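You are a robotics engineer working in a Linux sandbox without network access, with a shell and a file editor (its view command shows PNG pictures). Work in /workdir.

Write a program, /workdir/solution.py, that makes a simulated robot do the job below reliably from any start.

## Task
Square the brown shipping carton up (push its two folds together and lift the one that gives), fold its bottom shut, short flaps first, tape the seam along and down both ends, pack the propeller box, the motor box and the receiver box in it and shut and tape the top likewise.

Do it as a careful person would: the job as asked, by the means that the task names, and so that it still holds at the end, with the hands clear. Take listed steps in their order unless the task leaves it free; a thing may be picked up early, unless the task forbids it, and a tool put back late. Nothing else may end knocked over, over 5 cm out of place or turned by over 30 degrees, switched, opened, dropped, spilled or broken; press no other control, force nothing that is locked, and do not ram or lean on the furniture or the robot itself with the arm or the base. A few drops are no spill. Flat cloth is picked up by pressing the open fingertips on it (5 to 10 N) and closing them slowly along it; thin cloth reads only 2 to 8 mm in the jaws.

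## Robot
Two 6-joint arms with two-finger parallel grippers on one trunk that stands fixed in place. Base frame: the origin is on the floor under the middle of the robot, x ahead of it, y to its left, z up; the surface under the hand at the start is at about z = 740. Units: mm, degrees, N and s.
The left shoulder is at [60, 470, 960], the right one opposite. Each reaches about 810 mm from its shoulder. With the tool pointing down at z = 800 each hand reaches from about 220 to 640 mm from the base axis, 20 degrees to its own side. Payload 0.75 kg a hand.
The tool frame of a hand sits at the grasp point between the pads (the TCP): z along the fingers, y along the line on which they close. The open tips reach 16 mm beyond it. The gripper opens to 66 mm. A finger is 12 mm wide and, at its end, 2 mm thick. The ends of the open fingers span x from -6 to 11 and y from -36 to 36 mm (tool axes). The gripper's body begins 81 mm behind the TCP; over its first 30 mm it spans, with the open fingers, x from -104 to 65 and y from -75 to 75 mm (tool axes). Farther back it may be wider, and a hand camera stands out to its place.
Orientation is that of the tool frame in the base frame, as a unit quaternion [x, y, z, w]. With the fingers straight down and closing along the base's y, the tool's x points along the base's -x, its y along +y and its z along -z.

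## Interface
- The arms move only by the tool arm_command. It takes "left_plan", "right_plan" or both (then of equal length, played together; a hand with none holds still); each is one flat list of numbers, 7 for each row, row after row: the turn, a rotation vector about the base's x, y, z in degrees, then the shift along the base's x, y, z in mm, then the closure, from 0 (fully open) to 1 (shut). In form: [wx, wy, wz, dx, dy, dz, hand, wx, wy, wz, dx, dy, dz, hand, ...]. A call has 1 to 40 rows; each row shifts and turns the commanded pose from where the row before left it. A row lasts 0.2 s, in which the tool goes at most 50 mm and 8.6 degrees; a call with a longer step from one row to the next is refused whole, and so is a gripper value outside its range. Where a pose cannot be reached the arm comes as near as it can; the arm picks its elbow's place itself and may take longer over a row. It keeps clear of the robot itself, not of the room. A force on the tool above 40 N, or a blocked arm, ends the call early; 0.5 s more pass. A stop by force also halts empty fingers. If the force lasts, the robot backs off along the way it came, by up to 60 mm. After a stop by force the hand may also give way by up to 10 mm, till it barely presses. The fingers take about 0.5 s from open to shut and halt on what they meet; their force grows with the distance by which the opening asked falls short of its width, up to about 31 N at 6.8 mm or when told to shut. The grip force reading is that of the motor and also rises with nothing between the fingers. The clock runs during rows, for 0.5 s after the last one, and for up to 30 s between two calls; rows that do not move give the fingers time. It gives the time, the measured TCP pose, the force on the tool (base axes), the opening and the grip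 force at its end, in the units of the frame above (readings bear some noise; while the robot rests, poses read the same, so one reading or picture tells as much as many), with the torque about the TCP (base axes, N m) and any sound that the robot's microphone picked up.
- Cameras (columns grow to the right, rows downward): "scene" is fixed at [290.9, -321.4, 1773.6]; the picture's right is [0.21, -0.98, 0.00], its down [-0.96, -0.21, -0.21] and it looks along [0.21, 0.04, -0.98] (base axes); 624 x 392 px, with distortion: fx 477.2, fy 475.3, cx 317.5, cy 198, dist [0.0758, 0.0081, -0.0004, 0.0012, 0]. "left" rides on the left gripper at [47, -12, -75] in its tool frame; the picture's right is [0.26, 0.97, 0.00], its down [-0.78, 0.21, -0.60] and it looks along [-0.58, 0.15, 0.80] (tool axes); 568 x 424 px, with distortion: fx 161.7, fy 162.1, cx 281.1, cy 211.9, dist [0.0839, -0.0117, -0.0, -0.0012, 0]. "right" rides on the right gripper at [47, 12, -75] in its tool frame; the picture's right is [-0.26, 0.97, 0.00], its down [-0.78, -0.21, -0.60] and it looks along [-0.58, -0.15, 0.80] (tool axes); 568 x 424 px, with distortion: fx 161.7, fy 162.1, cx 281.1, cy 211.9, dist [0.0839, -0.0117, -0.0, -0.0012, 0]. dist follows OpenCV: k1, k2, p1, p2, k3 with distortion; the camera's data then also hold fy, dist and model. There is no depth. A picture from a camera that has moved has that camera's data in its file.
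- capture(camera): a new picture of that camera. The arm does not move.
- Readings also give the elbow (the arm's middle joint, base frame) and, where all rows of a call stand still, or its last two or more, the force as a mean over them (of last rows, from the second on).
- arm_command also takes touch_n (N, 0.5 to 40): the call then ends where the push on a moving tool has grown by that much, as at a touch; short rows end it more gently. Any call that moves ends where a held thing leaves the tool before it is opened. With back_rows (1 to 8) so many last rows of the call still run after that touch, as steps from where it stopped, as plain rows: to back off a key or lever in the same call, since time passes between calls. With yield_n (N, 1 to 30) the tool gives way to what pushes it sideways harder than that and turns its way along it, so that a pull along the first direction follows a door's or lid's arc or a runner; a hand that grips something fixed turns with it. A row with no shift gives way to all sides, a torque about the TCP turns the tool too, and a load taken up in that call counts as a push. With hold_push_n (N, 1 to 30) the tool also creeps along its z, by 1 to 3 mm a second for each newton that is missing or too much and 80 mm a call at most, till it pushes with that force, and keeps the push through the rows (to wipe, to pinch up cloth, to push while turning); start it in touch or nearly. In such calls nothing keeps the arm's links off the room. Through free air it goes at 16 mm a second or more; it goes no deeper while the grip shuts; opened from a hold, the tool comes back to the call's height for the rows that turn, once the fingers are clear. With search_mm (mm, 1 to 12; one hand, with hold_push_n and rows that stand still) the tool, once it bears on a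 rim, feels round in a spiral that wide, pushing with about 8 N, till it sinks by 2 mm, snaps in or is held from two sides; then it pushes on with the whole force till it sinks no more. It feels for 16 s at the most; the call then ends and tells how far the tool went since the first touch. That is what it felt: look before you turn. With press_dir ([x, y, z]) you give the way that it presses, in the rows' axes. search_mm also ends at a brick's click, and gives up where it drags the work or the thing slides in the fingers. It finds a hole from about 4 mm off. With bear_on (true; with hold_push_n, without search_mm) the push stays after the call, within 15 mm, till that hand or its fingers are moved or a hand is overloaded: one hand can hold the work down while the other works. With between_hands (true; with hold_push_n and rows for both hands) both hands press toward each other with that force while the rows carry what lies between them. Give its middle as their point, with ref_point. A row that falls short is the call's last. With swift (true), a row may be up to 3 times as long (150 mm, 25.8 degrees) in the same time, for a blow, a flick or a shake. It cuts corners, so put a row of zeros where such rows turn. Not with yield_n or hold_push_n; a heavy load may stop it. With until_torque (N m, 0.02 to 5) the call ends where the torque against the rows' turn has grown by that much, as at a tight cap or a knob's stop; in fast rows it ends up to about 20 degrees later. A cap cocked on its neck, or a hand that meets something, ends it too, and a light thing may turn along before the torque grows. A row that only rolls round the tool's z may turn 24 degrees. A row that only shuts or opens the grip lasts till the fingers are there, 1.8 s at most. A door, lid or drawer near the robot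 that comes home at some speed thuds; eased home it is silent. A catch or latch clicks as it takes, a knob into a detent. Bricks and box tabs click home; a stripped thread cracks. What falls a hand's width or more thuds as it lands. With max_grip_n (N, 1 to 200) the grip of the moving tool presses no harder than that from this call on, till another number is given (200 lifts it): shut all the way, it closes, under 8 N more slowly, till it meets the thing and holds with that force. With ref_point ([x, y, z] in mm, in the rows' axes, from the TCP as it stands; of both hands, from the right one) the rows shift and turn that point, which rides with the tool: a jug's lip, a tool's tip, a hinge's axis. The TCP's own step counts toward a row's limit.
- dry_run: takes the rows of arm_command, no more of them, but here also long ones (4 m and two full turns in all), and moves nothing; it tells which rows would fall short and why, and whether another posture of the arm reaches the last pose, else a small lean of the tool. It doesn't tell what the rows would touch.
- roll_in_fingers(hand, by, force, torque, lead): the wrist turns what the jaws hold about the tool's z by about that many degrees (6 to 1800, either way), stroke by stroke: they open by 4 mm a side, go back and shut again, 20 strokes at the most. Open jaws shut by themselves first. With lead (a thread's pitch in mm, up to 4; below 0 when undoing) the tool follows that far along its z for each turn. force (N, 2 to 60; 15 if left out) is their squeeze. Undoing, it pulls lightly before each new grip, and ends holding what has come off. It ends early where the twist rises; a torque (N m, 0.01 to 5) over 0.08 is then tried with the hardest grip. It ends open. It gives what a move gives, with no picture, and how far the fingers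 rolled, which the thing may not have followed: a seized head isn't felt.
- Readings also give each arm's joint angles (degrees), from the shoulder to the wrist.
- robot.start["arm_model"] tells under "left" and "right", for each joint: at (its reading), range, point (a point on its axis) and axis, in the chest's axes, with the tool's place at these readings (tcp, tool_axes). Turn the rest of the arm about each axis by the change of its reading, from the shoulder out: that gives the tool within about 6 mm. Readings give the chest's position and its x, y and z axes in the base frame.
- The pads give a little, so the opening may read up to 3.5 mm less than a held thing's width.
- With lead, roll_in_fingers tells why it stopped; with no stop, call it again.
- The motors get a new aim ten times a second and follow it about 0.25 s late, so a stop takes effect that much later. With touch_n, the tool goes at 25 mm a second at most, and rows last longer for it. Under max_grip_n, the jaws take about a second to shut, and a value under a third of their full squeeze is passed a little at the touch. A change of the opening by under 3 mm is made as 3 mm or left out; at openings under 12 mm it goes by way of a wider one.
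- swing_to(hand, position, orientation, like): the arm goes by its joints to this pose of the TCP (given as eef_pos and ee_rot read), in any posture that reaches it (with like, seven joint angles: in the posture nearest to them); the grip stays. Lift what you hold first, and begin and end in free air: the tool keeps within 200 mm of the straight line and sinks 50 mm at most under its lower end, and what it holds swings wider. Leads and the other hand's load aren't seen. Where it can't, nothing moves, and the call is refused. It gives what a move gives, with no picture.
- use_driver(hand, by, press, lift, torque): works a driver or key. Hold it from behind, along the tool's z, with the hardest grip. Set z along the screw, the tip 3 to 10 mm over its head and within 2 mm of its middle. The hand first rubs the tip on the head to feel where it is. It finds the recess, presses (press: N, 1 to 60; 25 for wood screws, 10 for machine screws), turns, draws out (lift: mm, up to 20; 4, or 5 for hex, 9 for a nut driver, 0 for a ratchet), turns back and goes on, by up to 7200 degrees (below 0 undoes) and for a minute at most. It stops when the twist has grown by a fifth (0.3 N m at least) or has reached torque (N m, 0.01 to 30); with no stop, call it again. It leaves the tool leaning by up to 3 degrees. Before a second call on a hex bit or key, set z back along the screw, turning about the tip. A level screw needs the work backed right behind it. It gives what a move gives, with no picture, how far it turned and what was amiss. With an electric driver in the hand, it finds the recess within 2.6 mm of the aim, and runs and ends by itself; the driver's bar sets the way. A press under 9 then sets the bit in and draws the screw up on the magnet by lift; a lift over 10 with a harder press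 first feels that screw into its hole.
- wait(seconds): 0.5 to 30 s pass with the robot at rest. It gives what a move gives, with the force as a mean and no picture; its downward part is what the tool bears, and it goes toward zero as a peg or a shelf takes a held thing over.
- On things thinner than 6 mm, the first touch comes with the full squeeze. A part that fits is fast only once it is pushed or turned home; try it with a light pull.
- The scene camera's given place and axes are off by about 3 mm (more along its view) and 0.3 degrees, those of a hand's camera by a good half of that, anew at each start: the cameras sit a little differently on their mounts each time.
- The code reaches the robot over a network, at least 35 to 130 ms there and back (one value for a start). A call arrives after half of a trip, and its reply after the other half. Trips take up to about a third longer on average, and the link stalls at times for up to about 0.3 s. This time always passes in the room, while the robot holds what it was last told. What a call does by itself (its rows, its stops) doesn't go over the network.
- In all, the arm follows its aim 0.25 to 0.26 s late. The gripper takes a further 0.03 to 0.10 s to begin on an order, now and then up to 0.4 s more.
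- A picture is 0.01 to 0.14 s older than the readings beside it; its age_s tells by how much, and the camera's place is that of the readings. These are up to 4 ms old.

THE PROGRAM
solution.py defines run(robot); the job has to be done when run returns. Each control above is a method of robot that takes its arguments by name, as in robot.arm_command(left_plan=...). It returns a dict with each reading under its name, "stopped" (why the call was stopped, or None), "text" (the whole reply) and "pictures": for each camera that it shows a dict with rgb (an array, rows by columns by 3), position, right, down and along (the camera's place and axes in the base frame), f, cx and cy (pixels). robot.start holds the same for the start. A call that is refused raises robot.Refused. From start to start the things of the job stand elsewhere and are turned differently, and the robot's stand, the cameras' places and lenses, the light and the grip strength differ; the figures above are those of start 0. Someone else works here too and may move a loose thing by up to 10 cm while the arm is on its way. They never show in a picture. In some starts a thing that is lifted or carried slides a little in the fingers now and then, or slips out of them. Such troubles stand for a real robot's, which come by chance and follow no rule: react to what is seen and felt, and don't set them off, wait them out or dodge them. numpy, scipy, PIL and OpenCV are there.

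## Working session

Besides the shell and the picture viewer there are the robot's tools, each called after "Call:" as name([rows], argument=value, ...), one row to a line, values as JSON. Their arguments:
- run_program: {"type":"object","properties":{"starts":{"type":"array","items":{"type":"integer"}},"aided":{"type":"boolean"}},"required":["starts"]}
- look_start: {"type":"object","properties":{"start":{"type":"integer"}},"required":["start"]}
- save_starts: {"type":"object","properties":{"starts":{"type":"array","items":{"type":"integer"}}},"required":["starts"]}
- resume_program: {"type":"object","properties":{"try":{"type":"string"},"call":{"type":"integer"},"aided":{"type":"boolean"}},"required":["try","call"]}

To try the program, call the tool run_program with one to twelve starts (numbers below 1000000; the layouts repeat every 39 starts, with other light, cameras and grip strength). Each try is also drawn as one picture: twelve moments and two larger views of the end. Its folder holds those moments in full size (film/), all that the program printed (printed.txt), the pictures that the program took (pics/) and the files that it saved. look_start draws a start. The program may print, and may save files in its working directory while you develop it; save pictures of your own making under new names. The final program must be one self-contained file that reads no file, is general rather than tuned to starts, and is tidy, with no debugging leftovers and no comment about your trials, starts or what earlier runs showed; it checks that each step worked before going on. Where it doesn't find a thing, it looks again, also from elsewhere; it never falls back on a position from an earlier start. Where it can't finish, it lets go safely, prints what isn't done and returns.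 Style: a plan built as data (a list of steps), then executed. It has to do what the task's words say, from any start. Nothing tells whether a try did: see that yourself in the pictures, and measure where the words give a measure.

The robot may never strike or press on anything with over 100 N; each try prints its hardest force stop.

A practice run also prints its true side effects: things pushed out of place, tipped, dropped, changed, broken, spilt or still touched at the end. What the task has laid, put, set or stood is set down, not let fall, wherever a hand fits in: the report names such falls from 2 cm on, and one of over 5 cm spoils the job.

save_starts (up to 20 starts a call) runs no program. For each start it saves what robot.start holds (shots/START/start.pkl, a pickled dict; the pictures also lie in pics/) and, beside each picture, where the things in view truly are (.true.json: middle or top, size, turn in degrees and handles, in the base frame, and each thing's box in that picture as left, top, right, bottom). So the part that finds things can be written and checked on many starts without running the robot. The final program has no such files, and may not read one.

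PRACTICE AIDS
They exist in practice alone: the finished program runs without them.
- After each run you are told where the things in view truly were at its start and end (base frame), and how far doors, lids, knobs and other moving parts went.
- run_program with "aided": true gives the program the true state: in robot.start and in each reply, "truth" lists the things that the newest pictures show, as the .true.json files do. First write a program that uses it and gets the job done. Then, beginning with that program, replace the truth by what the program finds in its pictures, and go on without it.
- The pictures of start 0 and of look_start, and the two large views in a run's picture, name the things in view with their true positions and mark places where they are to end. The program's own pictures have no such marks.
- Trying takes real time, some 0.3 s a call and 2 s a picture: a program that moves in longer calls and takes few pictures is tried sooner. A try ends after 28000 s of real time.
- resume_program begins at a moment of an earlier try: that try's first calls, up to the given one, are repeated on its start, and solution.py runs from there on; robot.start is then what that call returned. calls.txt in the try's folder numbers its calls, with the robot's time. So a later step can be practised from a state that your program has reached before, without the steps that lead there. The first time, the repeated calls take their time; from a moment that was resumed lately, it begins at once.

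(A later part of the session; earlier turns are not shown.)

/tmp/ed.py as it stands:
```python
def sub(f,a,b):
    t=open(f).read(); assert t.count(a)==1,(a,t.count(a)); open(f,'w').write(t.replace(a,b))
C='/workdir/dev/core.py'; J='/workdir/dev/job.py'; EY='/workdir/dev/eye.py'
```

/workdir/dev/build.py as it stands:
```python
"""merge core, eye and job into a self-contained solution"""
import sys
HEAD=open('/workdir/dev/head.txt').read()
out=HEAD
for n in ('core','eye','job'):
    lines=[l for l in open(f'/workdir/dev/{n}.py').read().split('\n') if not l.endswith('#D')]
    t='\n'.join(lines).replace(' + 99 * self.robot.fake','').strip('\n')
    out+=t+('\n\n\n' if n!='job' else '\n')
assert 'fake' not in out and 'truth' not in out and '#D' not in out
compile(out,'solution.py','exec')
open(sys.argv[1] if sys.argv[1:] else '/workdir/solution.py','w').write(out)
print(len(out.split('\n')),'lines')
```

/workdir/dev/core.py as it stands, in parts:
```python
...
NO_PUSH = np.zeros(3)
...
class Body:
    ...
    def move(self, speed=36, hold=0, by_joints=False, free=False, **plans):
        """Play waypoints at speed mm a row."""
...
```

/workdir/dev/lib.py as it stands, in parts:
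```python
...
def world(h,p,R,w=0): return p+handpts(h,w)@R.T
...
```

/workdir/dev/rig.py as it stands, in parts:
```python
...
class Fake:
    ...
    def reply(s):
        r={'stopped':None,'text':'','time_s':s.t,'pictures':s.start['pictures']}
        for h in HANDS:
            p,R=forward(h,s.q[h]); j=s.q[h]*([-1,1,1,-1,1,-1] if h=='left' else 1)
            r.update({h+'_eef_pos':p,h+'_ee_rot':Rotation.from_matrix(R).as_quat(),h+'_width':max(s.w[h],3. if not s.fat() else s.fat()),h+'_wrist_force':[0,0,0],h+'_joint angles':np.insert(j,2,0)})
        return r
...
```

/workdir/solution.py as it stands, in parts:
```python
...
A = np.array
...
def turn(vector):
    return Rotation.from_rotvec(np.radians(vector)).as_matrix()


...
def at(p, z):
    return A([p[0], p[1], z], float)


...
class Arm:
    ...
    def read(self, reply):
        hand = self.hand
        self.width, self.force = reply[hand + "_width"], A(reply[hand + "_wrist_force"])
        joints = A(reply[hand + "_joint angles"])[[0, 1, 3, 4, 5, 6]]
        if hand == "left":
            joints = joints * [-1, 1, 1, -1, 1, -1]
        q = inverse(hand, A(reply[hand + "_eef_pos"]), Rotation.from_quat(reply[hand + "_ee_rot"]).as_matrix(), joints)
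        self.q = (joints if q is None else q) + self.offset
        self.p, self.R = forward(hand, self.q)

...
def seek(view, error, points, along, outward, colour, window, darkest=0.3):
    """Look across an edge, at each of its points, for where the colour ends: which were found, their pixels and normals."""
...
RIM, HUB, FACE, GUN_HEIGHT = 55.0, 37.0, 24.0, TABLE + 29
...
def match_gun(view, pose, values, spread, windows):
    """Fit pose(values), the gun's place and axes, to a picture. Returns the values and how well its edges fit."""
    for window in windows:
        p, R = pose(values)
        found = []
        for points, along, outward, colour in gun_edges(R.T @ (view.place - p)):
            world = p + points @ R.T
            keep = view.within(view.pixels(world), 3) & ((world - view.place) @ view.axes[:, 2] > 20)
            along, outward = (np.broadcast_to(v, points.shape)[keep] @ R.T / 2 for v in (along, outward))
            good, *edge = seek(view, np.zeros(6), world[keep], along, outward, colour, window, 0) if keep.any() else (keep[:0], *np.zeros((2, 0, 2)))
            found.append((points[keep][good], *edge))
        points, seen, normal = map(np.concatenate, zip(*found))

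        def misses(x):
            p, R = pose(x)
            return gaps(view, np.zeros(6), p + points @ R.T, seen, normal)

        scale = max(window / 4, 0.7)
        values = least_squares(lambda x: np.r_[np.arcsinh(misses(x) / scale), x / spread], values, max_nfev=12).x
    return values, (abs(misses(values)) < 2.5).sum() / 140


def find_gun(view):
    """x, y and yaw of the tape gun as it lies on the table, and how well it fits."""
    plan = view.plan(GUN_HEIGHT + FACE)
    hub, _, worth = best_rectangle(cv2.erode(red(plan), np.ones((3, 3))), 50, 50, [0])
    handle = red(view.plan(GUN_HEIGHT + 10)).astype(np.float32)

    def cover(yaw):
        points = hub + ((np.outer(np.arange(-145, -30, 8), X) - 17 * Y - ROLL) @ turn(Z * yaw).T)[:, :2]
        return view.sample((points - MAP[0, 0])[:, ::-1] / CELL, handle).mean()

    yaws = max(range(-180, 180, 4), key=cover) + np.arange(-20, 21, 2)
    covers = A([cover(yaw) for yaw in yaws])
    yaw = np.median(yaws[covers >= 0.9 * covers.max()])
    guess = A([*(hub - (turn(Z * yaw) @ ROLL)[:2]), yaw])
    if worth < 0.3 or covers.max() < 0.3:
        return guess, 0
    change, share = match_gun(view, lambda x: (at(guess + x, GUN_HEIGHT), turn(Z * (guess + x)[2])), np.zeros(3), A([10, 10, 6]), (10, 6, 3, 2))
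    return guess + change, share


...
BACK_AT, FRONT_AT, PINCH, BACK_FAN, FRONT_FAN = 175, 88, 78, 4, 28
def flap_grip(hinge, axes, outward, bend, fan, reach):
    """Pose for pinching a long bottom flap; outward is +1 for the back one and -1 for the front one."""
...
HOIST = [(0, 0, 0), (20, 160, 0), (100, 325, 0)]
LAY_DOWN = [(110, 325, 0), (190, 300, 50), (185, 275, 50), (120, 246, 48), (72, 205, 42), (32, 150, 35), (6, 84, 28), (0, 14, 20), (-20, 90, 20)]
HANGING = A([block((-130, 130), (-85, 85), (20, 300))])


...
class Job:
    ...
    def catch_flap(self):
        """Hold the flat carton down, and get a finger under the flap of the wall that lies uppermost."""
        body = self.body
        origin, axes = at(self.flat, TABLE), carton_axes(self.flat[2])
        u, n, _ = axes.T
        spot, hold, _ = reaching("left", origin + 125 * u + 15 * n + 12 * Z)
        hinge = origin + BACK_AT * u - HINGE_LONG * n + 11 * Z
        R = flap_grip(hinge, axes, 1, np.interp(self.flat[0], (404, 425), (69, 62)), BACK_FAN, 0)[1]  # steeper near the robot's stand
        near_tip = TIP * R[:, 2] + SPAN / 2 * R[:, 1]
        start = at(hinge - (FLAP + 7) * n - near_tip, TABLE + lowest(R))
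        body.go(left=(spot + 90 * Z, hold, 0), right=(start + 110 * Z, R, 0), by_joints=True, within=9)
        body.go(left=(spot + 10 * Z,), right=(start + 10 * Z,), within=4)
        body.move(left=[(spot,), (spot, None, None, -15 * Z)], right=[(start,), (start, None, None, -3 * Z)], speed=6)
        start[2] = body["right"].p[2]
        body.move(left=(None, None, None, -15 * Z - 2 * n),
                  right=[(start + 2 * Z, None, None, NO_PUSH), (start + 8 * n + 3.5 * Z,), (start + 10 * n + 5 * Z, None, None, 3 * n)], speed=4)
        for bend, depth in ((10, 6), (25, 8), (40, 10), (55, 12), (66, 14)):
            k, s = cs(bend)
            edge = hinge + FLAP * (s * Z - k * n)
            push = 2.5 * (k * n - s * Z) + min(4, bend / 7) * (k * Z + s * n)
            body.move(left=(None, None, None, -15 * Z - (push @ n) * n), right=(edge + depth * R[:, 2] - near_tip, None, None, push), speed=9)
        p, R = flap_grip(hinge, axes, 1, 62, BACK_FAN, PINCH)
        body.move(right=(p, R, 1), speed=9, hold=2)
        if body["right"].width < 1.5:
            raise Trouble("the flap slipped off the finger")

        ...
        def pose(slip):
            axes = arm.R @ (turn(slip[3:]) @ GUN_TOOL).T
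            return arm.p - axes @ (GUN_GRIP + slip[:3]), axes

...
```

```bash
cd /workdir; cat > /tmp/e2.py <<'E'
exec(open('/tmp/ed.py').read())
sub(C,'''        self.width, self.force = reply[hand + "_width"], A(reply[hand + "_wrist_force"])
''','''        self.width = reply[hand + "_width"]
        self.force = A(reply[hand + "_wrist_force"])  #D
''')
sub(EY,'''            good, *edge = seek(view, np.zeros(6), world[keep], along, outward, colour, window, 0) if keep.any() else (keep[:0], *np.zeros((2, 0, 2)))
            found.append((points[keep][good], *edge))
''','''            if keep.any():
                good, *edge = seek(view, np.zeros(6), world[keep], along, outward, colour, window, 0)
                found.append((points[keep][good], *edge))
''')
sub(EY,'''        p, R = pose(values)
        found = []
''','''        p, R = pose(values)
        found = [(np.zeros((0, 3)), np.zeros((0, 2)), np.zeros((0, 2)))]
''')
sub(EY,'''    change, share = match_gun(view, lambda x: (at(guess + x, GUN_HEIGHT), turn(Z * (guess + x)[2])), np.zeros(3), A([10, 10, 6]), (10, 6, 3, 2))
''','''    change, share = match_gun(view, lambda x: (at(guess + x, GUN_HEIGHT), turn(Z * (guess + x)[2])),
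                              np.zeros(3), A([10, 10, 6]), (10, 6, 3, 2))
''')
sub(J,'''LAY_DOWN = [(110, 325, 0), (190, 300, 50), (185, 275, 50), (120, 246, 48), (72, 205, 42), (32, 150, 35), (6, 84, 28), (0, 14, 20), (-20, 90, 20)]
''','''LAY_DOWN = [(110, 325, 0), (190, 300, 50), (185, 275, 50), (120, 246, 48), (72, 205, 42), (32, 150, 35), (6, 84, 28),
            (0, 14, 20), (-20, 90, 20)]
''')
sub(J,'''        R = flap_grip(hinge, axes, 1, np.interp(self.flat[0], (404, 425), (69, 62)), BACK_FAN, 0)[1]  # steeper near the robot's stand
''','''        steepness = np.interp(self.flat[0], (404, 425), (69, 62))  # the greater, the nearer the robot's stand is
        R = flap_grip(hinge, axes, 1, steepness, BACK_FAN, 0)[1]
''')
E
python3 /tmp/e2.py; python3 dev/build.py; python3 dev/unused.py | grep long; awk 'length>140{print NR": "$0}' solution.py; cp solution.py dev/solution_116.py
```

```text
2141 lines
long [(1646, 145), (1651, 142)]
1646:                   right=[(start + 2 * Z, None, None, NO_PUSH), (start + 8 * n + 3.5 * Z,), (start + 10 * n + 5 * Z, None, None, 3 * n)], speed=4)
1651:             body.move(left=(None, None, None, -15 * Z - (push @ n) * n), right=(edge + depth * R[:, 2] - near_tip, None, None, push), speed=9)
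```

```bash
cd /workdir; cat > /tmp/e3.py <<'E'
exec(open('/tmp/ed.py').read())
sub(J,'''                  right=[(start + 2 * Z, None, None, NO_PUSH), (start + 8 * n + 3.5 * Z,), (start + 10 * n + 5 * Z, None, None, 3 * n)], speed=4)
''','''                  right=[(start + 2 * Z, None, None, NO_PUSH), (start + 8 * n + 3.5 * Z,),
                         (start + 10 * n + 5 * Z, None, None, 3 * n)], speed=4)
''')
sub(J,'''            body.move(left=(None, None, None, -15 * Z - (push @ n) * n), right=(edge + depth * R[:, 2] - near_tip, None, None, push), speed=9)
''','''            body.move(left=(None, None, None, -15 * Z - (push @ n) * n),
                      right=(edge + depth * R[:, 2] - near_tip, None, None, push), speed=9)
''')
E
python3 /tmp/e3.py; python3 dev/build.py; cp solution.py dev/solution_116.py; cp dev/job.py dev/job_116.py; cp dev/eye.py dev/eye_116.py; cp dev/core.py dev/core_116.py; python3 -c "import solution; print(len(solution.PLAN))"
```

```text
2143 lines
17
```

Call:
run_program(starts=[212,213,214,215,216,217,218,219,220,221,222,223])

```text
start 212: the program ran to its end; ended at 817 s after 468 calls; force stops 0; side effects: none; picture: runs/116_start212/film.png
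truly, at the start (base frame, mm): brown shipping carton middle [466.0, -110.0, 742.0], turned -71.0 degrees; propeller box middle [450.0, 97.0, 757.0], turned 18.0 degrees; brown shipping carton inside top [424.0, -125.0, 828.0], turned -71.0 degrees; motor box middle [419.0, 249.0, 760.0], turned -151.0 degrees; receiver box middle [604.0, 183.0, 755.0], turned -37.0 degrees; brown shipping carton front bottom flap middle [378.0, -141.0, 742.0], turned to 0.0 degrees (shut 90.0, open 0.0); brown shipping carton left bottom flap middle [370.0, -106.0, 749.0], turned to 0.0 degrees (shut 90.0, open 0.0); brown shipping carton back bottom flap middle [433.0, -301.0, 752.0], turned to 0.0 degrees (shut 90.0, open 0.0); brown shipping carton left wall middle [455.0, -77.0, 749.0], turned to 2.0 degrees (shut 90.0, open 0.0); brown shipping carton back wall middle [521.0, -271.0, 752.0], turned to 178.0 degrees (shut 90.0, open 0.0); brown shipping carton left top flap middle [540.0, -48.0, 749.0], turned to 0.0 degrees (shut 90.0, open 0.0); brown shipping carton front top flap middle [555.0, -80.0, 742.0], turned to 0.0 degrees (shut 90.0, open 0.0); brown shipping carton back top flap middle [610.0, -241.0, 752.0], turned to 0.0 degrees (shut 90.0, open 0.0); red tape gun middle [536.0, -522.0, 769.0], turned 21.0 degrees
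truly, at the end (base frame, mm): brown shipping carton middle [422.0, -16.0, 792.0], turned -19.0 degrees; brown shipping carton back wall middle [372.0, -182.0, 792.0], turned to 92.3 degrees (shut 90.0, open 0.0); brown shipping carton back top flap middle [386.0, -142.0, 843.0], turned to 90.1 degrees (shut 90.0, open 0.0); red tape gun middle [537.0, -517.0, 769.0], turned 22.0 degrees; brown shipping carton left top flap middle [322.0, -72.0, 836.0], turned to 94.8 degrees (shut 90.0, open 0.0); brown shipping carton right top flap middle [471.0, -126.0, 837.0], turned to 92.8 degrees (shut 90.0, open 0.0)
truly, parts that move: brown shipping carton front bottom flap turns from 90 (shut) to 0 (open) degrees: 0 at the start, -7 to 90.3 on the way, 90 at the end; brown shipping carton left bottom flap turns from 90 (shut) to 0 (open) degrees: 0 at the start, -1.4 to 158.4 on the way, 89.8 at the end; brown shipping carton back bottom flap turns from 90 (shut) to 0 (open) degrees: 0 at the start, -61 to 90.4 on the way, 90 at the end; brown shipping carton left wall turns from 90 (shut) to 0 (open) degrees: 2 at the start, 2 to 135 on the way, 87.7 at the end; brown shipping carton back wall turns from 90 (shut) to 0 (open) degrees: 178 at the start, 45 to 178 on the way, 92.3 at the end; brown shipping carton left top flap turns from 90 (shut) to 0 (open) degrees: 0 at the start, -1 to 161.5 on the way, 94.8 at the end; brown shipping carton front top flap turns from 90 (shut) to 0 (open) degrees: 0 at the start, -65.3 to 90.4 on the way, 90.4 at the end; brown shipping carton back top flap turns from 90 (shut) to 0 (open) degrees: 0 at the start, -66.5 to 90.4 on the way, 90.1 at the end
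Done: calibrate the arms
Done: find the things
Done: make room
Done: set the boxes aside
Done: open the flat carton
Done: square the carton up
Done: fold the bottom's short flaps
Done: shut and tape the bottom
Done: turn the carton over
Done: spread the top's long flaps
Done: pack the propeller box
Done: pack the motor box
Done: push the two boxes together
Done: pack the receiver box
Done: fold the top's short flaps
Done: shut and tape the top
Done: put the tape gun back and clear the hands

start 213: the program ran to its end; ended at 864 s after 473 calls; force stops 0; side effects: none; picture: runs/116_start213/film.png
truly, at the start (base frame, mm): brown shipping carton middle [421.0, -167.0, 742.0], turned -111.0 degrees; propeller box middle [399.0, 107.0, 757.0], turned 74.0 degrees; brown shipping carton inside top [379.0, -151.0, 828.0], turned -111.0 degrees; motor box middle [306.0, 102.0, 760.0], turned 93.0 degrees; receiver box middle [524.0, 64.0, 755.0], turned -119.0 degrees; brown shipping carton back bottom flap middle [272.0, -291.0, 752.0], turned to 0.0 degrees (shut 90.0, open 0.0); brown shipping carton back wall middle [359.0, -325.0, 752.0], turned to 178.0 degrees (shut 90.0, open 0.0); brown shipping carton front bottom flap middle [334.0, -133.0, 742.0], turned to 0.0 degrees (shut 90.0, open 0.0); brown shipping carton left bottom flap middle [350.0, -101.0, 749.0], turned to 0.0 degrees (shut 90.0, open 0.0); brown shipping carton left wall middle [434.0, -134.0, 749.0], turned to 2.0 degrees (shut 90.0, open 0.0); brown shipping carton back top flap middle [446.0, -359.0, 752.0], turned to 0.0 degrees (shut 90.0, open 0.0); brown shipping carton front top flap middle [508.0, -201.0, 742.0], turned to 0.0 degrees (shut 90.0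, open 0.0); brown shipping carton left top flap middle [517.0, -167.0, 749.0], turned to 0.0 degrees (shut 90.0, open 0.0)
truly, at the end (base frame, mm): brown shipping carton middle [396.0, -22.0, 792.0], turned -20.0 degrees; brown shipping carton back wall middle [344.0, -188.0, 792.0], turned to 92.3 degrees (shut 90.0, open 0.0); brown shipping carton back top flap middle [358.0, -147.0, 843.0], turned to 90.1 degrees (shut 90.0, open 0.0); brown shipping carton left top flap middle [296.0, -77.0, 837.0], turned to 93.4 degrees (shut 90.0, open 0.0); brown shipping carton right top flap middle [443.0, -133.0, 837.0], turned to 93.2 degrees (shut 90.0, open 0.0); red tape gun middle [534.0, -599.0, 769.0], turned 24.0 degrees
truly, parts that move: brown shipping carton back bottom flap turns from 90 (shut) to 0 (open) degrees: 0 at the start, -62.7 to 90.4 on the way, 90 at the end; brown shipping carton back wall turns from 90 (shut) to 0 (open) degrees: 178 at the start, 45 to 178 on the way, 92.3 at the end; brown shipping carton front bottom flap turns from 90 (shut) to 0 (open) degrees: 0 at the start, -7.1 to 90.3 on the way, 90 at the end; brown shipping carton left bottom flap turns from 90 (shut) to 0 (open) degrees: 0 at the start, -1.6 to 158.7 on the way, 89.8 at the end; brown shipping carton left wall turns from 90 (shut) to 0 (open) degrees: 2 at the start, 2 to 135 on the way, 87.7 at the end; brown shipping carton back top flap turns from 90 (shut) to 0 (open) degrees: 0 at the start, -62.7 to 90.4 on the way, 90.1 at the end; brown shipping carton front top flap turns from 90 (shut) to 0 (open) degrees: 0 at the start, -63.6 to 90.4 on the way, 90.3 at the end; brown shipping carton left top flap turns from 90 (shut) to 0 (open) degrees: 0 at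 the start, -1.3 to 159.1 on the way, 93.4 at the end
Done: calibrate the arms
Done: find the things
Done: make room
Done: set the boxes aside
Done: open the flat carton
Done: square the carton up
Done: fold the bottom's short flaps
Done: shut and tape the bottom
Done: turn the carton over
Done: spread the top's long flaps
Done: pack the propeller box
Done: pack the motor box
Done: push the two boxes together
Done: pack the receiver box
Done: fold the top's short flaps
Done: shut and tape the top
Done: put the tape gun back and clear the hands

start 214: the program ran to its end; ended at 798 s after 434 calls; force stops 0; side effects: none; picture: runs/116_start214/film.png
truly, at the start (base frame, mm): brown shipping carton middle [388.0, -231.0, 742.0], turned -64.0 degrees; propeller box middle [390.0, 180.0, 757.0], turned -94.0 degrees; brown shipping carton inside top [348.0, -251.0, 828.0], turned -64.0 degrees; motor box middle [323.0, -34.0, 760.0], turned 45.0 degrees; receiver box middle [631.0, 69.0, 755.0], turned -146.0 degrees; brown shipping carton left bottom flap middle [292.0, -239.0, 749.0], turned to 0.0 degrees (shut 90.0, open 0.0); brown shipping carton left wall middle [372.0, -200.0, 749.0], turned to 2.0 degrees (shut 90.0, open 0.0); brown shipping carton front bottom flap middle [304.0, -273.0, 742.0], turned to 0.0 degrees (shut 90.0, open 0.0); brown shipping carton left top flap middle [453.0, -160.0, 749.0], turned to 0.0 degrees (shut 90.0, open 0.0); brown shipping carton front top flap middle [472.0, -190.0, 742.0], turned to 0.0 degrees (shut 90.0, open 0.0); brown shipping carton back bottom flap middle [378.0, -425.0, 752.0], turned to 0.0 degrees (shut 90.0, open 0.0); brown shipping carton back wall middle [463.0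, -384.0, 752.0], turned to 178.0 degrees (shut 90.0, open 0.0); brown shipping carton back top flap middle [547.0, -343.0, 752.0], turned to 0.0 degrees (shut 90.0, open 0.0)
truly, at the end (base frame, mm): brown shipping carton middle [292.0, 80.0, 792.0], turned 48.0 degrees; propeller box middle [338.0, 0.0, 764.0], turned 138.0 degrees; motor box middle [362.0, 44.0, 766.0], turned -42.0 degrees; receiver box middle [345.0, 35.0, 799.0], turned 138.0 degrees; brown shipping carton front top flap middle [276.0, 94.0, 880.0], turned to -29.9 degrees (shut 90.0, open 0.0)
truly, parts that move: brown shipping carton left bottom flap turns from 90 (shut) to 0 (open) degrees: 0 at the start, -0.2 to 156.1 on the way, 89.8 at the end; brown shipping carton left wall turns from 90 (shut) to 0 (open) degrees: 2 at the start, 2 to 135 on the way, 87.7 at the end; brown shipping carton front bottom flap turns from 90 (shut) to 0 (open) degrees: 0 at the start, -6.1 to 90.3 on the way, 90 at the end; brown shipping carton left top flap turns from 90 (shut) to 0 (open) degrees: 0 at the start, -1.3 to 131.2 on the way, 77.2 at the end; brown shipping carton front top flap turns from 90 (shut) to 0 (open) degrees: 0 at the start, -62.2 to 1.8 on the way, -29.9 at the end; brown shipping carton back bottom flap turns from 90 (shut) to 0 (open) degrees: 0 at the start, -61 to 90.3 on the way, 90 at the end; brown shipping carton back wall turns from 90 (shut) to 0 (open) degrees: 178 at the start, 45 to 178 on the way, 92.3 at the end; brown shipping carton back top flap turns from 90 (shut) to 0 (open) degrees: 0 at the start, -63.7 to 0.7 on the way, -31 at the end
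Done: calibrate the arms
Done: find the things
Done: make room
Done: set the boxes aside
Done: open the flat carton
Done: square the carton up
Done: fold the bottom's short flaps
Done: shut and tape the bottom
Done: turn the carton over
Done: spread the top's long flaps
Done: pack the propeller box
Done: pack the motor box
Done: push the two boxes together
Done: pack the receiver box
fold the top's short flaps: it did not work
fold the top's short flaps: a hand does not bear on its flap
fold the top's short flaps: a hand does not bear on its flap
fold the top's short flaps: a hand does not bear on its flap
Not done: fold the top's short flaps; shut and tape the top; put the tape gun back and clear the hands

start 215: the program ran to its end; ended at 882 s after 481 calls; force stops 0; side effects: none; picture: runs/116_start215/film.png
truly, at the start (base frame, mm): brown shipping carton middle [369.0, 26.0, 742.0], turned -88.0 degrees; propeller box middle [461.0, 244.0, 757.0], turned 28.0 degrees; brown shipping carton inside top [325.0, 25.0, 828.0], turned -88.0 degrees; motor box middle [336.0, 242.0, 760.0], turned 80.0 degrees; receiver box middle [619.0, 235.0, 755.0], turned -159.0 degrees; brown shipping carton front bottom flap middle [276.0, 23.0, 742.0], turned to 0.0 degrees (shut 90.0, open 0.0); brown shipping carton left bottom flap middle [278.0, 58.0, 749.0], turned to 0.0 degrees (shut 90.0, open 0.0); brown shipping carton back bottom flap middle [282.0, -147.0, 752.0], turned to 0.0 degrees (shut 90.0, open 0.0); brown shipping carton left wall middle [368.0, 62.0, 749.0], turned to 2.0 degrees (shut 90.0, open 0.0); brown shipping carton back wall middle [376.0, -143.0, 752.0], turned to 178.0 degrees (shut 90.0, open 0.0); brown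 shipping carton left top flap middle [458.0, 65.0, 749.0], turned to 0.0 degrees (shut 90.0, open 0.0); brown shipping carton front top flap middle [463.0, 30.0, 742.0], turned to 0.0 degrees (shut 90.0, open 0.0); brown shipping carton back top flap middle [470.0, -140.0, 752.0], turned to 0.0 degrees (shut 90.0, open 0.0)
truly, at the end (base frame, mm): brown shipping carton middle [391.0, -14.0, 792.0], turned -19.0 degrees; brown shipping carton back wall middle [341.0, -180.0, 792.0], turned to 92.3 degrees (shut 90.0, open 0.0); brown shipping carton back top flap middle [355.0, -139.0, 843.0], turned to 90.1 degrees (shut 90.0, open 0.0); red tape gun middle [479.0, -472.0, 769.0], turned -12.0 degrees; brown shipping carton left top flap middle [292.0, -70.0, 837.0], turned to 93.5 degrees (shut 90.0, open 0.0)
truly, parts that move: brown shipping carton front bottom flap turns from 90 (shut) to 0 (open) degrees: 0 at the start, -7.1 to 90.4 on the way, 90 at the end; brown shipping carton left bottom flap turns from 90 (shut) to 0 (open) degrees: 0 at the start, -2 to 159 on the way, 89.8 at the end; brown shipping carton back bottom flap turns from 90 (shut) to 0 (open) degrees: 0 at the start, -64.4 to 90.4 on the way, 90 at the end; brown shipping carton left wall turns from 90 (shut) to 0 (open) degrees: 2 at the start, 2 to 135 on the way, 87.7 at the end; brown shipping carton back wall turns from 90 (shut) to 0 (open) degrees: 178 at the start, 45 to 178 on the way, 92.3 at the end; brown shipping carton left top flap turns from 90 (shut) to 0 (open) degrees: 0 at the start, -1.3 to 159.4 on the way, 93.5 at the end; brown shipping carton front top flap turns from 90 (shut) to 0 (open) degrees: 0 at the start, -64.8 to 90.4 on the way, 90.3 at the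 end; brown shipping carton back top flap turns from 90 (shut) to 0 (open) degrees: 0 at the start, -64 to 90.4 on the way, 90.1 at the end
Done: calibrate the arms
Done: find the things
Done: make room
Done: set the boxes aside
Done: open the flat carton
Done: square the carton up
Done: fold the bottom's short flaps
Done: shut and tape the bottom
Done: turn the carton over
Done: spread the top's long flaps
Done: pack the propeller box
Done: pack the motor box
Done: push the two boxes together
Done: pack the receiver box
Done: fold the top's short flaps
Done: shut and tape the top
Done: put the tape gun back and clear the hands

start 216: the program ran to its end; ended at 843 s after 466 calls; force stops 0; side effects: none; picture: runs/116_start216/film.png
truly, at the start (base frame, mm): propeller box middle [563.0, 48.0, 757.0], turned -73.0 degrees; brown shipping carton inside top [436.0, -167.0, 828.0], turned -111.0 degrees; motor box middle [343.0, 32.0, 760.0], turned 65.0 degrees; receiver box middle [571.0, 180.0, 755.0], turned -161.0 degrees; brown shipping carton back bottom flap middle [330.0, -308.0, 752.0], turned to 0.0 degrees (shut 90.0, open 0.0); brown shipping carton front bottom flap middle [390.0, -149.0, 742.0], turned to 0.0 degrees (shut 90.0, open 0.0); brown shipping carton left bottom flap middle [406.0, -118.0, 749.0], turned to 0.0 degrees (shut 90.0, open 0.0); brown shipping carton back wall middle [418.0, -341.0, 752.0], turned to 178.0 degrees (shut 90.0, open 0.0); brown shipping carton left wall middle [490.0, -150.0, 749.0], turned to 2.0 degrees (shut 90.0, open 0.0); brown shipping carton back top flap middle [506.0, -375.0, 752.0], turned to 0.0 degrees (shut 90.0, open 0.0); brown shipping carton front top flap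 middle [566.0, -216.0, 742.0], turned to 0.0 degrees (shut 90.0, open 0.0); brown shipping carton left top flap middle [575.0, -181.0, 749.0], turned to 0.0 degrees (shut 90.0, open 0.0); red tape gun middle [442.0, -565.0, 769.0], turned 8.0 degrees
truly, at the end (base frame, mm): brown shipping carton middle [391.0, -20.0, 792.0], turned -20.0 degrees; brown shipping carton back wall middle [337.0, -185.0, 792.0], turned to 92.3 degrees (shut 90.0, open 0.0); brown shipping carton back top flap middle [352.0, -144.0, 843.0], turned to 90.1 degrees (shut 90.0, open 0.0); red tape gun middle [449.0, -561.0, 769.0], turned 10.0 degrees; brown shipping carton right top flap middle [438.0, -131.0, 837.0], turned to 92.9 degrees (shut 90.0, open 0.0); brown shipping carton left top flap middle [291.0, -74.0, 835.0], turned to 95.4 degrees (shut 90.0, open 0.0)
truly, parts that move: brown shipping carton back bottom flap turns from 90 (shut) to 0 (open) degrees: 0 at the start, -62.8 to 90.4 on the way, 90 at the end; brown shipping carton front bottom flap turns from 90 (shut) to 0 (open) degrees: 0 at the start, -7.3 to 90.3 on the way, 90 at the end; brown shipping carton left bottom flap turns from 90 (shut) to 0 (open) degrees: 0 at the start, -1.4 to 156.1 on the way, 89.8 at the end; brown shipping carton back wall turns from 90 (shut) to 0 (open) degrees: 178 at the start, 45 to 178 on the way, 92.3 at the end; brown shipping carton left wall turns from 90 (shut) to 0 (open) degrees: 2 at the start, 2 to 135 on the way, 87.7 at the end; brown shipping carton back top flap turns from 90 (shut) to 0 (open) degrees: 0 at the start, -63.7 to 90.4 on the way, 90.1 at the end; brown shipping carton front top flap turns from 90 (shut) to 0 (open) degrees: 0 at the start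, -63.6 to 90.4 on the way, 90.4 at the end; brown shipping carton left top flap turns from 90 (shut) to 0 (open) degrees: 0 at the start, -1.2 to 162.8 on the way, 95.4 at the end
Done: calibrate the arms
Done: find the things
Done: make room
Done: set the boxes aside
Done: open the flat carton
Done: square the carton up
Done: fold the bottom's short flaps
Done: shut and tape the bottom
Done: turn the carton over
Done: spread the top's long flaps
Done: pack the propeller box
Done: pack the motor box
Done: push the two boxes together
Done: pack the receiver box
Done: fold the top's short flaps
Done: shut and tape the top
Done: put the tape gun back and clear the hands

start 217: the program ran to its end; ended at 1098 s after 620 calls; force stops 0; side effects: none; picture: runs/116_start217/film.png
truly, at the start (base frame, mm): brown shipping carton middle [336.0, -79.0, 742.0], turned -102.0 degrees; propeller box middle [423.0, 168.0, 757.0], turned 67.0 degrees; brown shipping carton inside top [292.0, -70.0, 828.0], turned -102.0 degrees; motor box middle [226.0, 160.0, 760.0], turned -127.0 degrees; receiver box middle [558.0, 172.0, 755.0], turned -63.0 degrees; red tape gun middle [475.0, -531.0, 769.0], turned -15.0 degrees; brown shipping carton right top flap middle [383.0, -298.0, 745.0], turned to -0.0 degrees (shut 90.0, open 0.0); brown shipping carton back top flap middle [394.0, -264.0, 752.0], turned to 0.0 degrees (shut 90.0, open 0.0); brown shipping carton right wall middle [295.0, -280.0, 745.0], turned to 2.0 degrees (shut 90.0, open 0.0); brown shipping carton back wall middle [302.0, -245.0, 752.0], turned to 178.0 degrees (shut 90.0, open 0.0); brown shipping carton left wall middle [343.0, -45.0, 749.0], turned to 2.0 degrees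 (shut 90.0, open 0.0); brown shipping carton left bottom flap middle [255.0, -27.0, 749.0], turned to 0.0 degrees (shut 90.0, open 0.0); brown shipping carton left top flap middle [431.0, -63.0, 749.0], turned to 0.0 degrees (shut 90.0, open 0.0); brown shipping carton back bottom flap middle [210.0, -227.0, 752.0], turned to 0.0 degrees (shut 90.0, open 0.0); brown shipping carton front bottom flap middle [244.0, -60.0, 742.0], turned to 0.0 degrees (shut 90.0, open 0.0); brown shipping carton front top flap middle [428.0, -98.0, 742.0], turned to 0.0 degrees (shut 90.0, open 0.0)
truly, at the end (base frame, mm): brown shipping carton middle [400.0, -27.0, 792.0], turned -20.0 degrees; brown shipping carton back wall middle [339.0, -190.0, 792.0], turned to 89.4 degrees (shut 90.0, open 0.0); brown shipping carton back top flap middle [354.0, -149.0, 843.0], turned to 90.3 degrees (shut 90.0, open 0.0); red tape gun middle [487.0, -528.0, 769.0], turned -13.0 degrees; brown shipping carton left top flap middle [295.0, -82.0, 837.0], turned to 93.0 degrees (shut 90.0, open 0.0); brown shipping carton right top flap middle [444.0, -134.0, 837.0], turned to 93.3 degrees (shut 90.0, open 0.0)
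truly, parts that move: brown shipping carton right top flap turns from 90 (shut) to 0 (open) degrees: -0 at the start, -0 to 158.8 on the way, 93.3 at the end; brown shipping carton back top flap turns from 90 (shut) to 0 (open) degrees: 0 at the start, -62.3 to 90.6 on the way, 90.3 at the end; brown shipping carton right wall turns from 90 (shut) to 0 (open) degrees: 2 at the start, 2 to 135 on the way, 90.6 at the end; brown shipping carton back wall turns from 90 (shut) to 0 (open) degrees: 178 at the start, 45 to 178 on the way, 89.4 at the end; brown shipping carton left wall turns from 90 (shut) to 0 (open) degrees: 2 at the start, 2 to 135 on the way, 90.6 at the end; brown shipping carton left bottom flap turns from 90 (shut) to 0 (open) degrees: 0 at the start, -1.9 to 158.8 on the way, 89.8 at the end; brown shipping carton left top flap turns from 90 (shut) to 0 (open) degrees: 0 at the start, -1 to 158.4 on the way, 93 at the end; brown shipping carton back bottom flap turns from 90 (shut) to 0 (open) degrees: 0 at the start, -62.8 to 90.5 on the way, 90 at the end
Done: calibrate the arms
Done: find the things
Done: make room
Done: set the boxes aside
Done: open the flat carton
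Done: square the carton up
Done: fold the bottom's short flaps
shut and tape the bottom: it did not work
Done: shut and tape the bottom
Done: turn the carton over
Done: spread the top's long flaps
Done: pack the propeller box
Done: pack the motor box
Done: push the two boxes together
Done: pack the receiver box
Done: fold the top's short flaps
Done: shut and tape the top
Done: put the tape gun back and clear the hands

start 218: the program ran to its end; ended at 849 s after 483 calls; force stops 0; side effects: none; picture: runs/116_start218/film.png
truly, at the start (base frame, mm): brown shipping carton middle [435.0, -155.0, 742.0], turned -90.0 degrees; propeller box middle [389.0, 32.0, 757.0], turned -167.0 degrees; brown shipping carton inside top [390.0, -155.0, 828.0], turned -90.0 degrees; motor box middle [342.0, 157.0, 760.0], turned 57.0 degrees; receiver box middle [540.0, 30.0, 755.0], turned -108.0 degrees; brown shipping carton back wall middle [435.0, -325.0, 752.0], turned to 178.0 degrees (shut 90.0, open 0.0); brown shipping carton back bottom flap middle [341.0, -325.0, 752.0], turned to 0.0 degrees (shut 90.0, open 0.0); brown shipping carton left bottom flap middle [345.0, -120.0, 749.0], turned to 0.0 degrees (shut 90.0, open 0.0); brown shipping carton back top flap middle [529.0, -325.0, 752.0], turned to 0.0 degrees (shut 90.0, open 0.0); brown shipping carton left wall middle [435.0, -120.0, 749.0], turned to 2.0 degrees (shut 90.0, open 0.0); brown shipping carton front bottom flap middle [341.0, -155.0, 742.0], turned to 0.0 degrees (shut 90.0, open 0.0); brown shipping carton front top flap middle [529.0, -155.0, 742.0], turned to 0.0 degrees (shut 90.0, open 0.0); brown shipping carton left top flap middle [525.0, -120.0, 749.0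], turned to 0.0 degrees (shut 90.0, open 0.0); red tape gun middle [454.0, -596.0, 769.0], turned 10.0 degrees
truly, at the end (base frame, mm): brown shipping carton middle [393.0, -12.0, 792.0], turned -19.0 degrees; brown shipping carton back wall middle [344.0, -179.0, 792.0], turned to 92.3 degrees (shut 90.0, open 0.0); brown shipping carton back top flap middle [358.0, -138.0, 843.0], turned to 90.1 degrees (shut 90.0, open 0.0); red tape gun middle [450.0, -587.0, 769.0], turned 11.0 degrees; brown shipping carton left top flap middle [295.0, -69.0, 838.0], turned to 91.9 degrees (shut 90.0, open 0.0); brown shipping carton right top flap middle [443.0, -122.0, 837.0], turned to 93.0 degrees (shut 90.0, open 0.0)
truly, parts that move: brown shipping carton back wall turns from 90 (shut) to 0 (open) degrees: 178 at the start, 45 to 178 on the way, 92.3 at the end; brown shipping carton back bottom flap turns from 90 (shut) to 0 (open) degrees: 0 at the start, -61.9 to 90.4 on the way, 90 at the end; brown shipping carton left bottom flap turns from 90 (shut) to 0 (open) degrees: 0 at the start, -1.3 to 158.7 on the way, 89.8 at the end; brown shipping carton back top flap turns from 90 (shut) to 0 (open) degrees: 0 at the start, -62.8 to 90.4 on the way, 90.1 at the end; brown shipping carton left wall turns from 90 (shut) to 0 (open) degrees: 2 at the start, 2 to 135 on the way, 87.7 at the end; brown shipping carton front bottom flap turns from 90 (shut) to 0 (open) degrees: 0 at the start, -7.5 to 90.3 on the way, 90 at the end; brown shipping carton front top flap turns from 90 (shut) to 0 (open) degrees: 0 at the start, -64 to 90.3 on the way, 90.3 at the end; brown shipping carton left top flap turns from 90 (shut) to 0 (open) degrees: 0 at the start, -1.1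 to 156.8 on the way, 91.9 at the end
Done: calibrate the arms
Done: find the things
Done: make room
Done: set the boxes aside
Done: open the flat carton
Done: square the carton up
Done: fold the bottom's short flaps
Done: shut and tape the bottom
Done: turn the carton over
Done: spread the top's long flaps
Done: pack the propeller box
Done: pack the motor box
Done: push the two boxes together
Done: pack the receiver box
Done: fold the top's short flaps
shut and tape the top: stopped in row 30 (right hand): the held thing left the tool; the commanded pose is now the measured one
Done: shut and tape the top
Done: put the tape gun back and clear the hands

start 219: the program ran to its end; ended at 827 s after 459 calls; force stops 0; side effects: none; picture: runs/116_start219/film.png
truly, at the start (base frame, mm): brown shipping carton middle [400.0, -160.0, 742.0], turned -94.0 degrees; propeller box middle [335.0, 30.0, 757.0], turned 0.0 degrees; brown shipping carton inside top [355.0, -157.0, 828.0], turned -94.0 degrees; motor box middle [320.0, 174.0, 760.0], turned 79.0 degrees; receiver box middle [479.0, 129.0, 755.0], turned -58.0 degrees; brown shipping carton left wall middle [402.0, -125.0, 749.0], turned to 2.0 degrees (shut 90.0, open 0.0); brown shipping carton front bottom flap middle [306.0, -154.0, 742.0], turned to 0.0 degrees (shut 90.0, open 0.0); brown shipping carton left bottom flap middle [313.0, -119.0, 749.0], turned to 0.0 degrees (shut 90.0, open 0.0); brown shipping carton back wall middle [389.0, -330.0, 752.0], turned to 178.0 degrees (shut 90.0, open 0.0); brown shipping carton back bottom flap middle [295.0, -324.0, 752.0], turned to 0.0 degrees (shut 90.0, open 0.0); brown shipping carton front top flap middle [494.0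, -166.0, 742.0], turned to 0.0 degrees (shut 90.0, open 0.0); brown shipping carton left top flap middle [492.0, -131.0, 749.0], turned to 0.0 degrees (shut 90.0, open 0.0); brown shipping carton back top flap middle [483.0, -336.0, 752.0], turned to 0.0 degrees (shut 90.0, open 0.0); leaflet middle [704.0, -134.0, 873.0], turned -93.0 degrees; red tape gun middle [453.0, -585.0, 769.0], turned 15.0 degrees
truly, at the end (base frame, mm): brown shipping carton middle [391.0, -22.0, 792.0], turned -20.0 degrees; brown shipping carton back wall middle [338.0, -187.0, 792.0], turned to 92.3 degrees (shut 90.0, open 0.0); brown shipping carton back top flap middle [353.0, -147.0, 843.0], turned to 90.2 degrees (shut 90.0, open 0.0); red tape gun middle [458.0, -580.0, 769.0], turned 16.0 degrees; brown shipping carton left top flap middle [291.0, -76.0, 837.0], turned to 92.9 degrees (shut 90.0, open 0.0); brown shipping carton right top flap middle [438.0, -133.0, 837.0], turned to 92.9 degrees (shut 90.0, open 0.0)
truly, parts that move: brown shipping carton left wall turns from 90 (shut) to 0 (open) degrees: 2 at the start, 2 to 135 on the way, 87.7 at the end; brown shipping carton front bottom flap turns from 90 (shut) to 0 (open) degrees: 0 at the start, -6.5 to 90.3 on the way, 90 at the end; brown shipping carton left bottom flap turns from 90 (shut) to 0 (open) degrees: 0 at the start, -2.5 to 158.3 on the way, 89.8 at the end; brown shipping carton back wall turns from 90 (shut) to 0 (open) degrees: 178 at the start, 45 to 178 on the way, 92.3 at the end; brown shipping carton back bottom flap turns from 90 (shut) to 0 (open) degrees: 0 at the start, -62.1 to 90.4 on the way, 90 at the end; brown shipping carton front top flap turns from 90 (shut) to 0 (open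) degrees: 0 at the start, -65.7 to 90.4 on the way, 90.3 at the end; brown shipping carton left top flap turns from 90 (shut) to 0 (open) degrees: 0 at the start, -1.3 to 158.4 on the way, 92.9 at the end; brown shipping carton back top flap turns from 90 (shut) to 0 (open) degrees: 0 at the start, -63.2 to 90.4 on the way, 90.2 at the end
Done: calibrate the arms
Done: find the things
Done: make room
Done: set the boxes aside
Done: open the flat carton
Done: square the carton up
Done: fold the bottom's short flaps
Done: shut and tape the bottom
Done: turn the carton over
Done: spread the top's long flaps
Done: pack the propeller box
Done: pack the motor box
Done: push the two boxes together
Done: pack the receiver box
Done: fold the top's short flaps
Done: shut and tape the top
Done: put the tape gun back and clear the hands

start 220: the program ran to its end; ended at 817 s after 464 calls; force stops 0; side effects: none; picture: runs/116_start220/film.png
truly, at the start (base frame, mm): propeller box middle [405.0, 236.0, 757.0], turned -135.0 degrees; brown shipping carton inside top [452.0, -19.0, 828.0], turned -94.0 degrees; motor box middle [308.0, 76.0, 760.0], turned -116.0 degrees; receiver box middle [609.0, 184.0, 755.0], turned -19.0 degrees; brown shipping carton back bottom flap middle [391.0, -185.0, 752.0], turned to 0.0 degrees (shut 90.0, open 0.0); brown shipping carton front bottom flap middle [402.0, -16.0, 742.0], turned to 0.0 degrees (shut 90.0, open 0.0); brown shipping carton left bottom flap middle [409.0, 19.0, 749.0], turned to 0.0 degrees (shut 90.0, open 0.0); brown shipping carton back wall middle [485.0, -192.0, 752.0], turned to 178.0 degrees (shut 90.0, open 0.0); brown shipping carton left wall middle [498.0, 13.0, 749.0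], turned to 2.0 degrees (shut 90.0, open 0.0); brown shipping carton back top flap middle [578.0, -198.0, 752.0], turned to 0.0 degrees (shut 90.0, open 0.0); brown shipping carton front top flap middle [590.0, -29.0, 742.0], turned to 0.0 degrees (shut 90.0, open 0.0); brown shipping carton left top flap middle [588.0, 7.0, 749.0], turned to 0.0 degrees (shut 90.0, open 0.0); leaflet middle [750.0, -143.0, 873.0], turned -94.0 degrees
truly, at the end (base frame, mm): brown shipping carton middle [389.0, -16.0, 792.0], turned -18.0 degrees; brown shipping carton back wall middle [340.0, -182.0, 792.0], turned to 92.3 degrees (shut 90.0, open 0.0); brown shipping carton back top flap middle [354.0, -141.0, 843.0], turned to 90.1 degrees (shut 90.0, open 0.0); red tape gun middle [499.0, -504.0, 769.0], turned -8.0 degrees; brown shipping carton left top flap middle [290.0, -73.0, 837.0], turned to 93.5 degrees (shut 90.0, open 0.0); brown shipping carton right top flap middle [439.0, -125.0, 837.0], turned to 92.8 degrees (shut 90.0, open 0.0)
truly, parts that move: brown shipping carton back bottom flap turns from 90 (shut) to 0 (open) degrees: 0 at the start, -62.9 to 90.4 on the way, 90 at the end; brown shipping carton front bottom flap turns from 90 (shut) to 0 (open) degrees: 0 at the start, -6.6 to 90.3 on the way, 90 at the end; brown shipping carton left bottom flap turns from 90 (shut) to 0 (open) degrees: 0 at the start, -1.8 to 158.5 on the way, 89.8 at the end; brown shipping carton back wall turns from 90 (shut) to 0 (open) degrees: 178 at the start, 45 to 178 on the way, 92.3 at the end; brown shipping carton left wall turns from 90 (shut) to 0 (open) degrees: 2 at the start, 2 to 135 on the way, 87.7 at the end; brown shipping carton back top flap turns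 from 90 (shut) to 0 (open) degrees: 0 at the start, -65.3 to 90.4 on the way, 90.1 at the end; brown shipping carton front top flap turns from 90 (shut) to 0 (open) degrees: 0 at the start, -65.4 to 90.4 on the way, 90.4 at the end; brown shipping carton left top flap turns from 90 (shut) to 0 (open) degrees: 0 at the start, -1.3 to 159.7 on the way, 93.5 at the end
Done: calibrate the arms
Done: find the things
Done: make room
Done: set the boxes aside
Done: open the flat carton
Done: square the carton up
Done: fold the bottom's short flaps
Done: shut and tape the bottom
Done: turn the carton over
Done: spread the top's long flaps
Done: pack the propeller box
Done: pack the motor box
Done: push the two boxes together
Done: pack the receiver box
Done: fold the top's short flaps
Done: shut and tape the top
Done: put the tape gun back and clear the hands

start 221: the program ran to its end; ended at 799 s after 446 calls; force stops 0; side effects: none; picture: runs/116_start221/film.png
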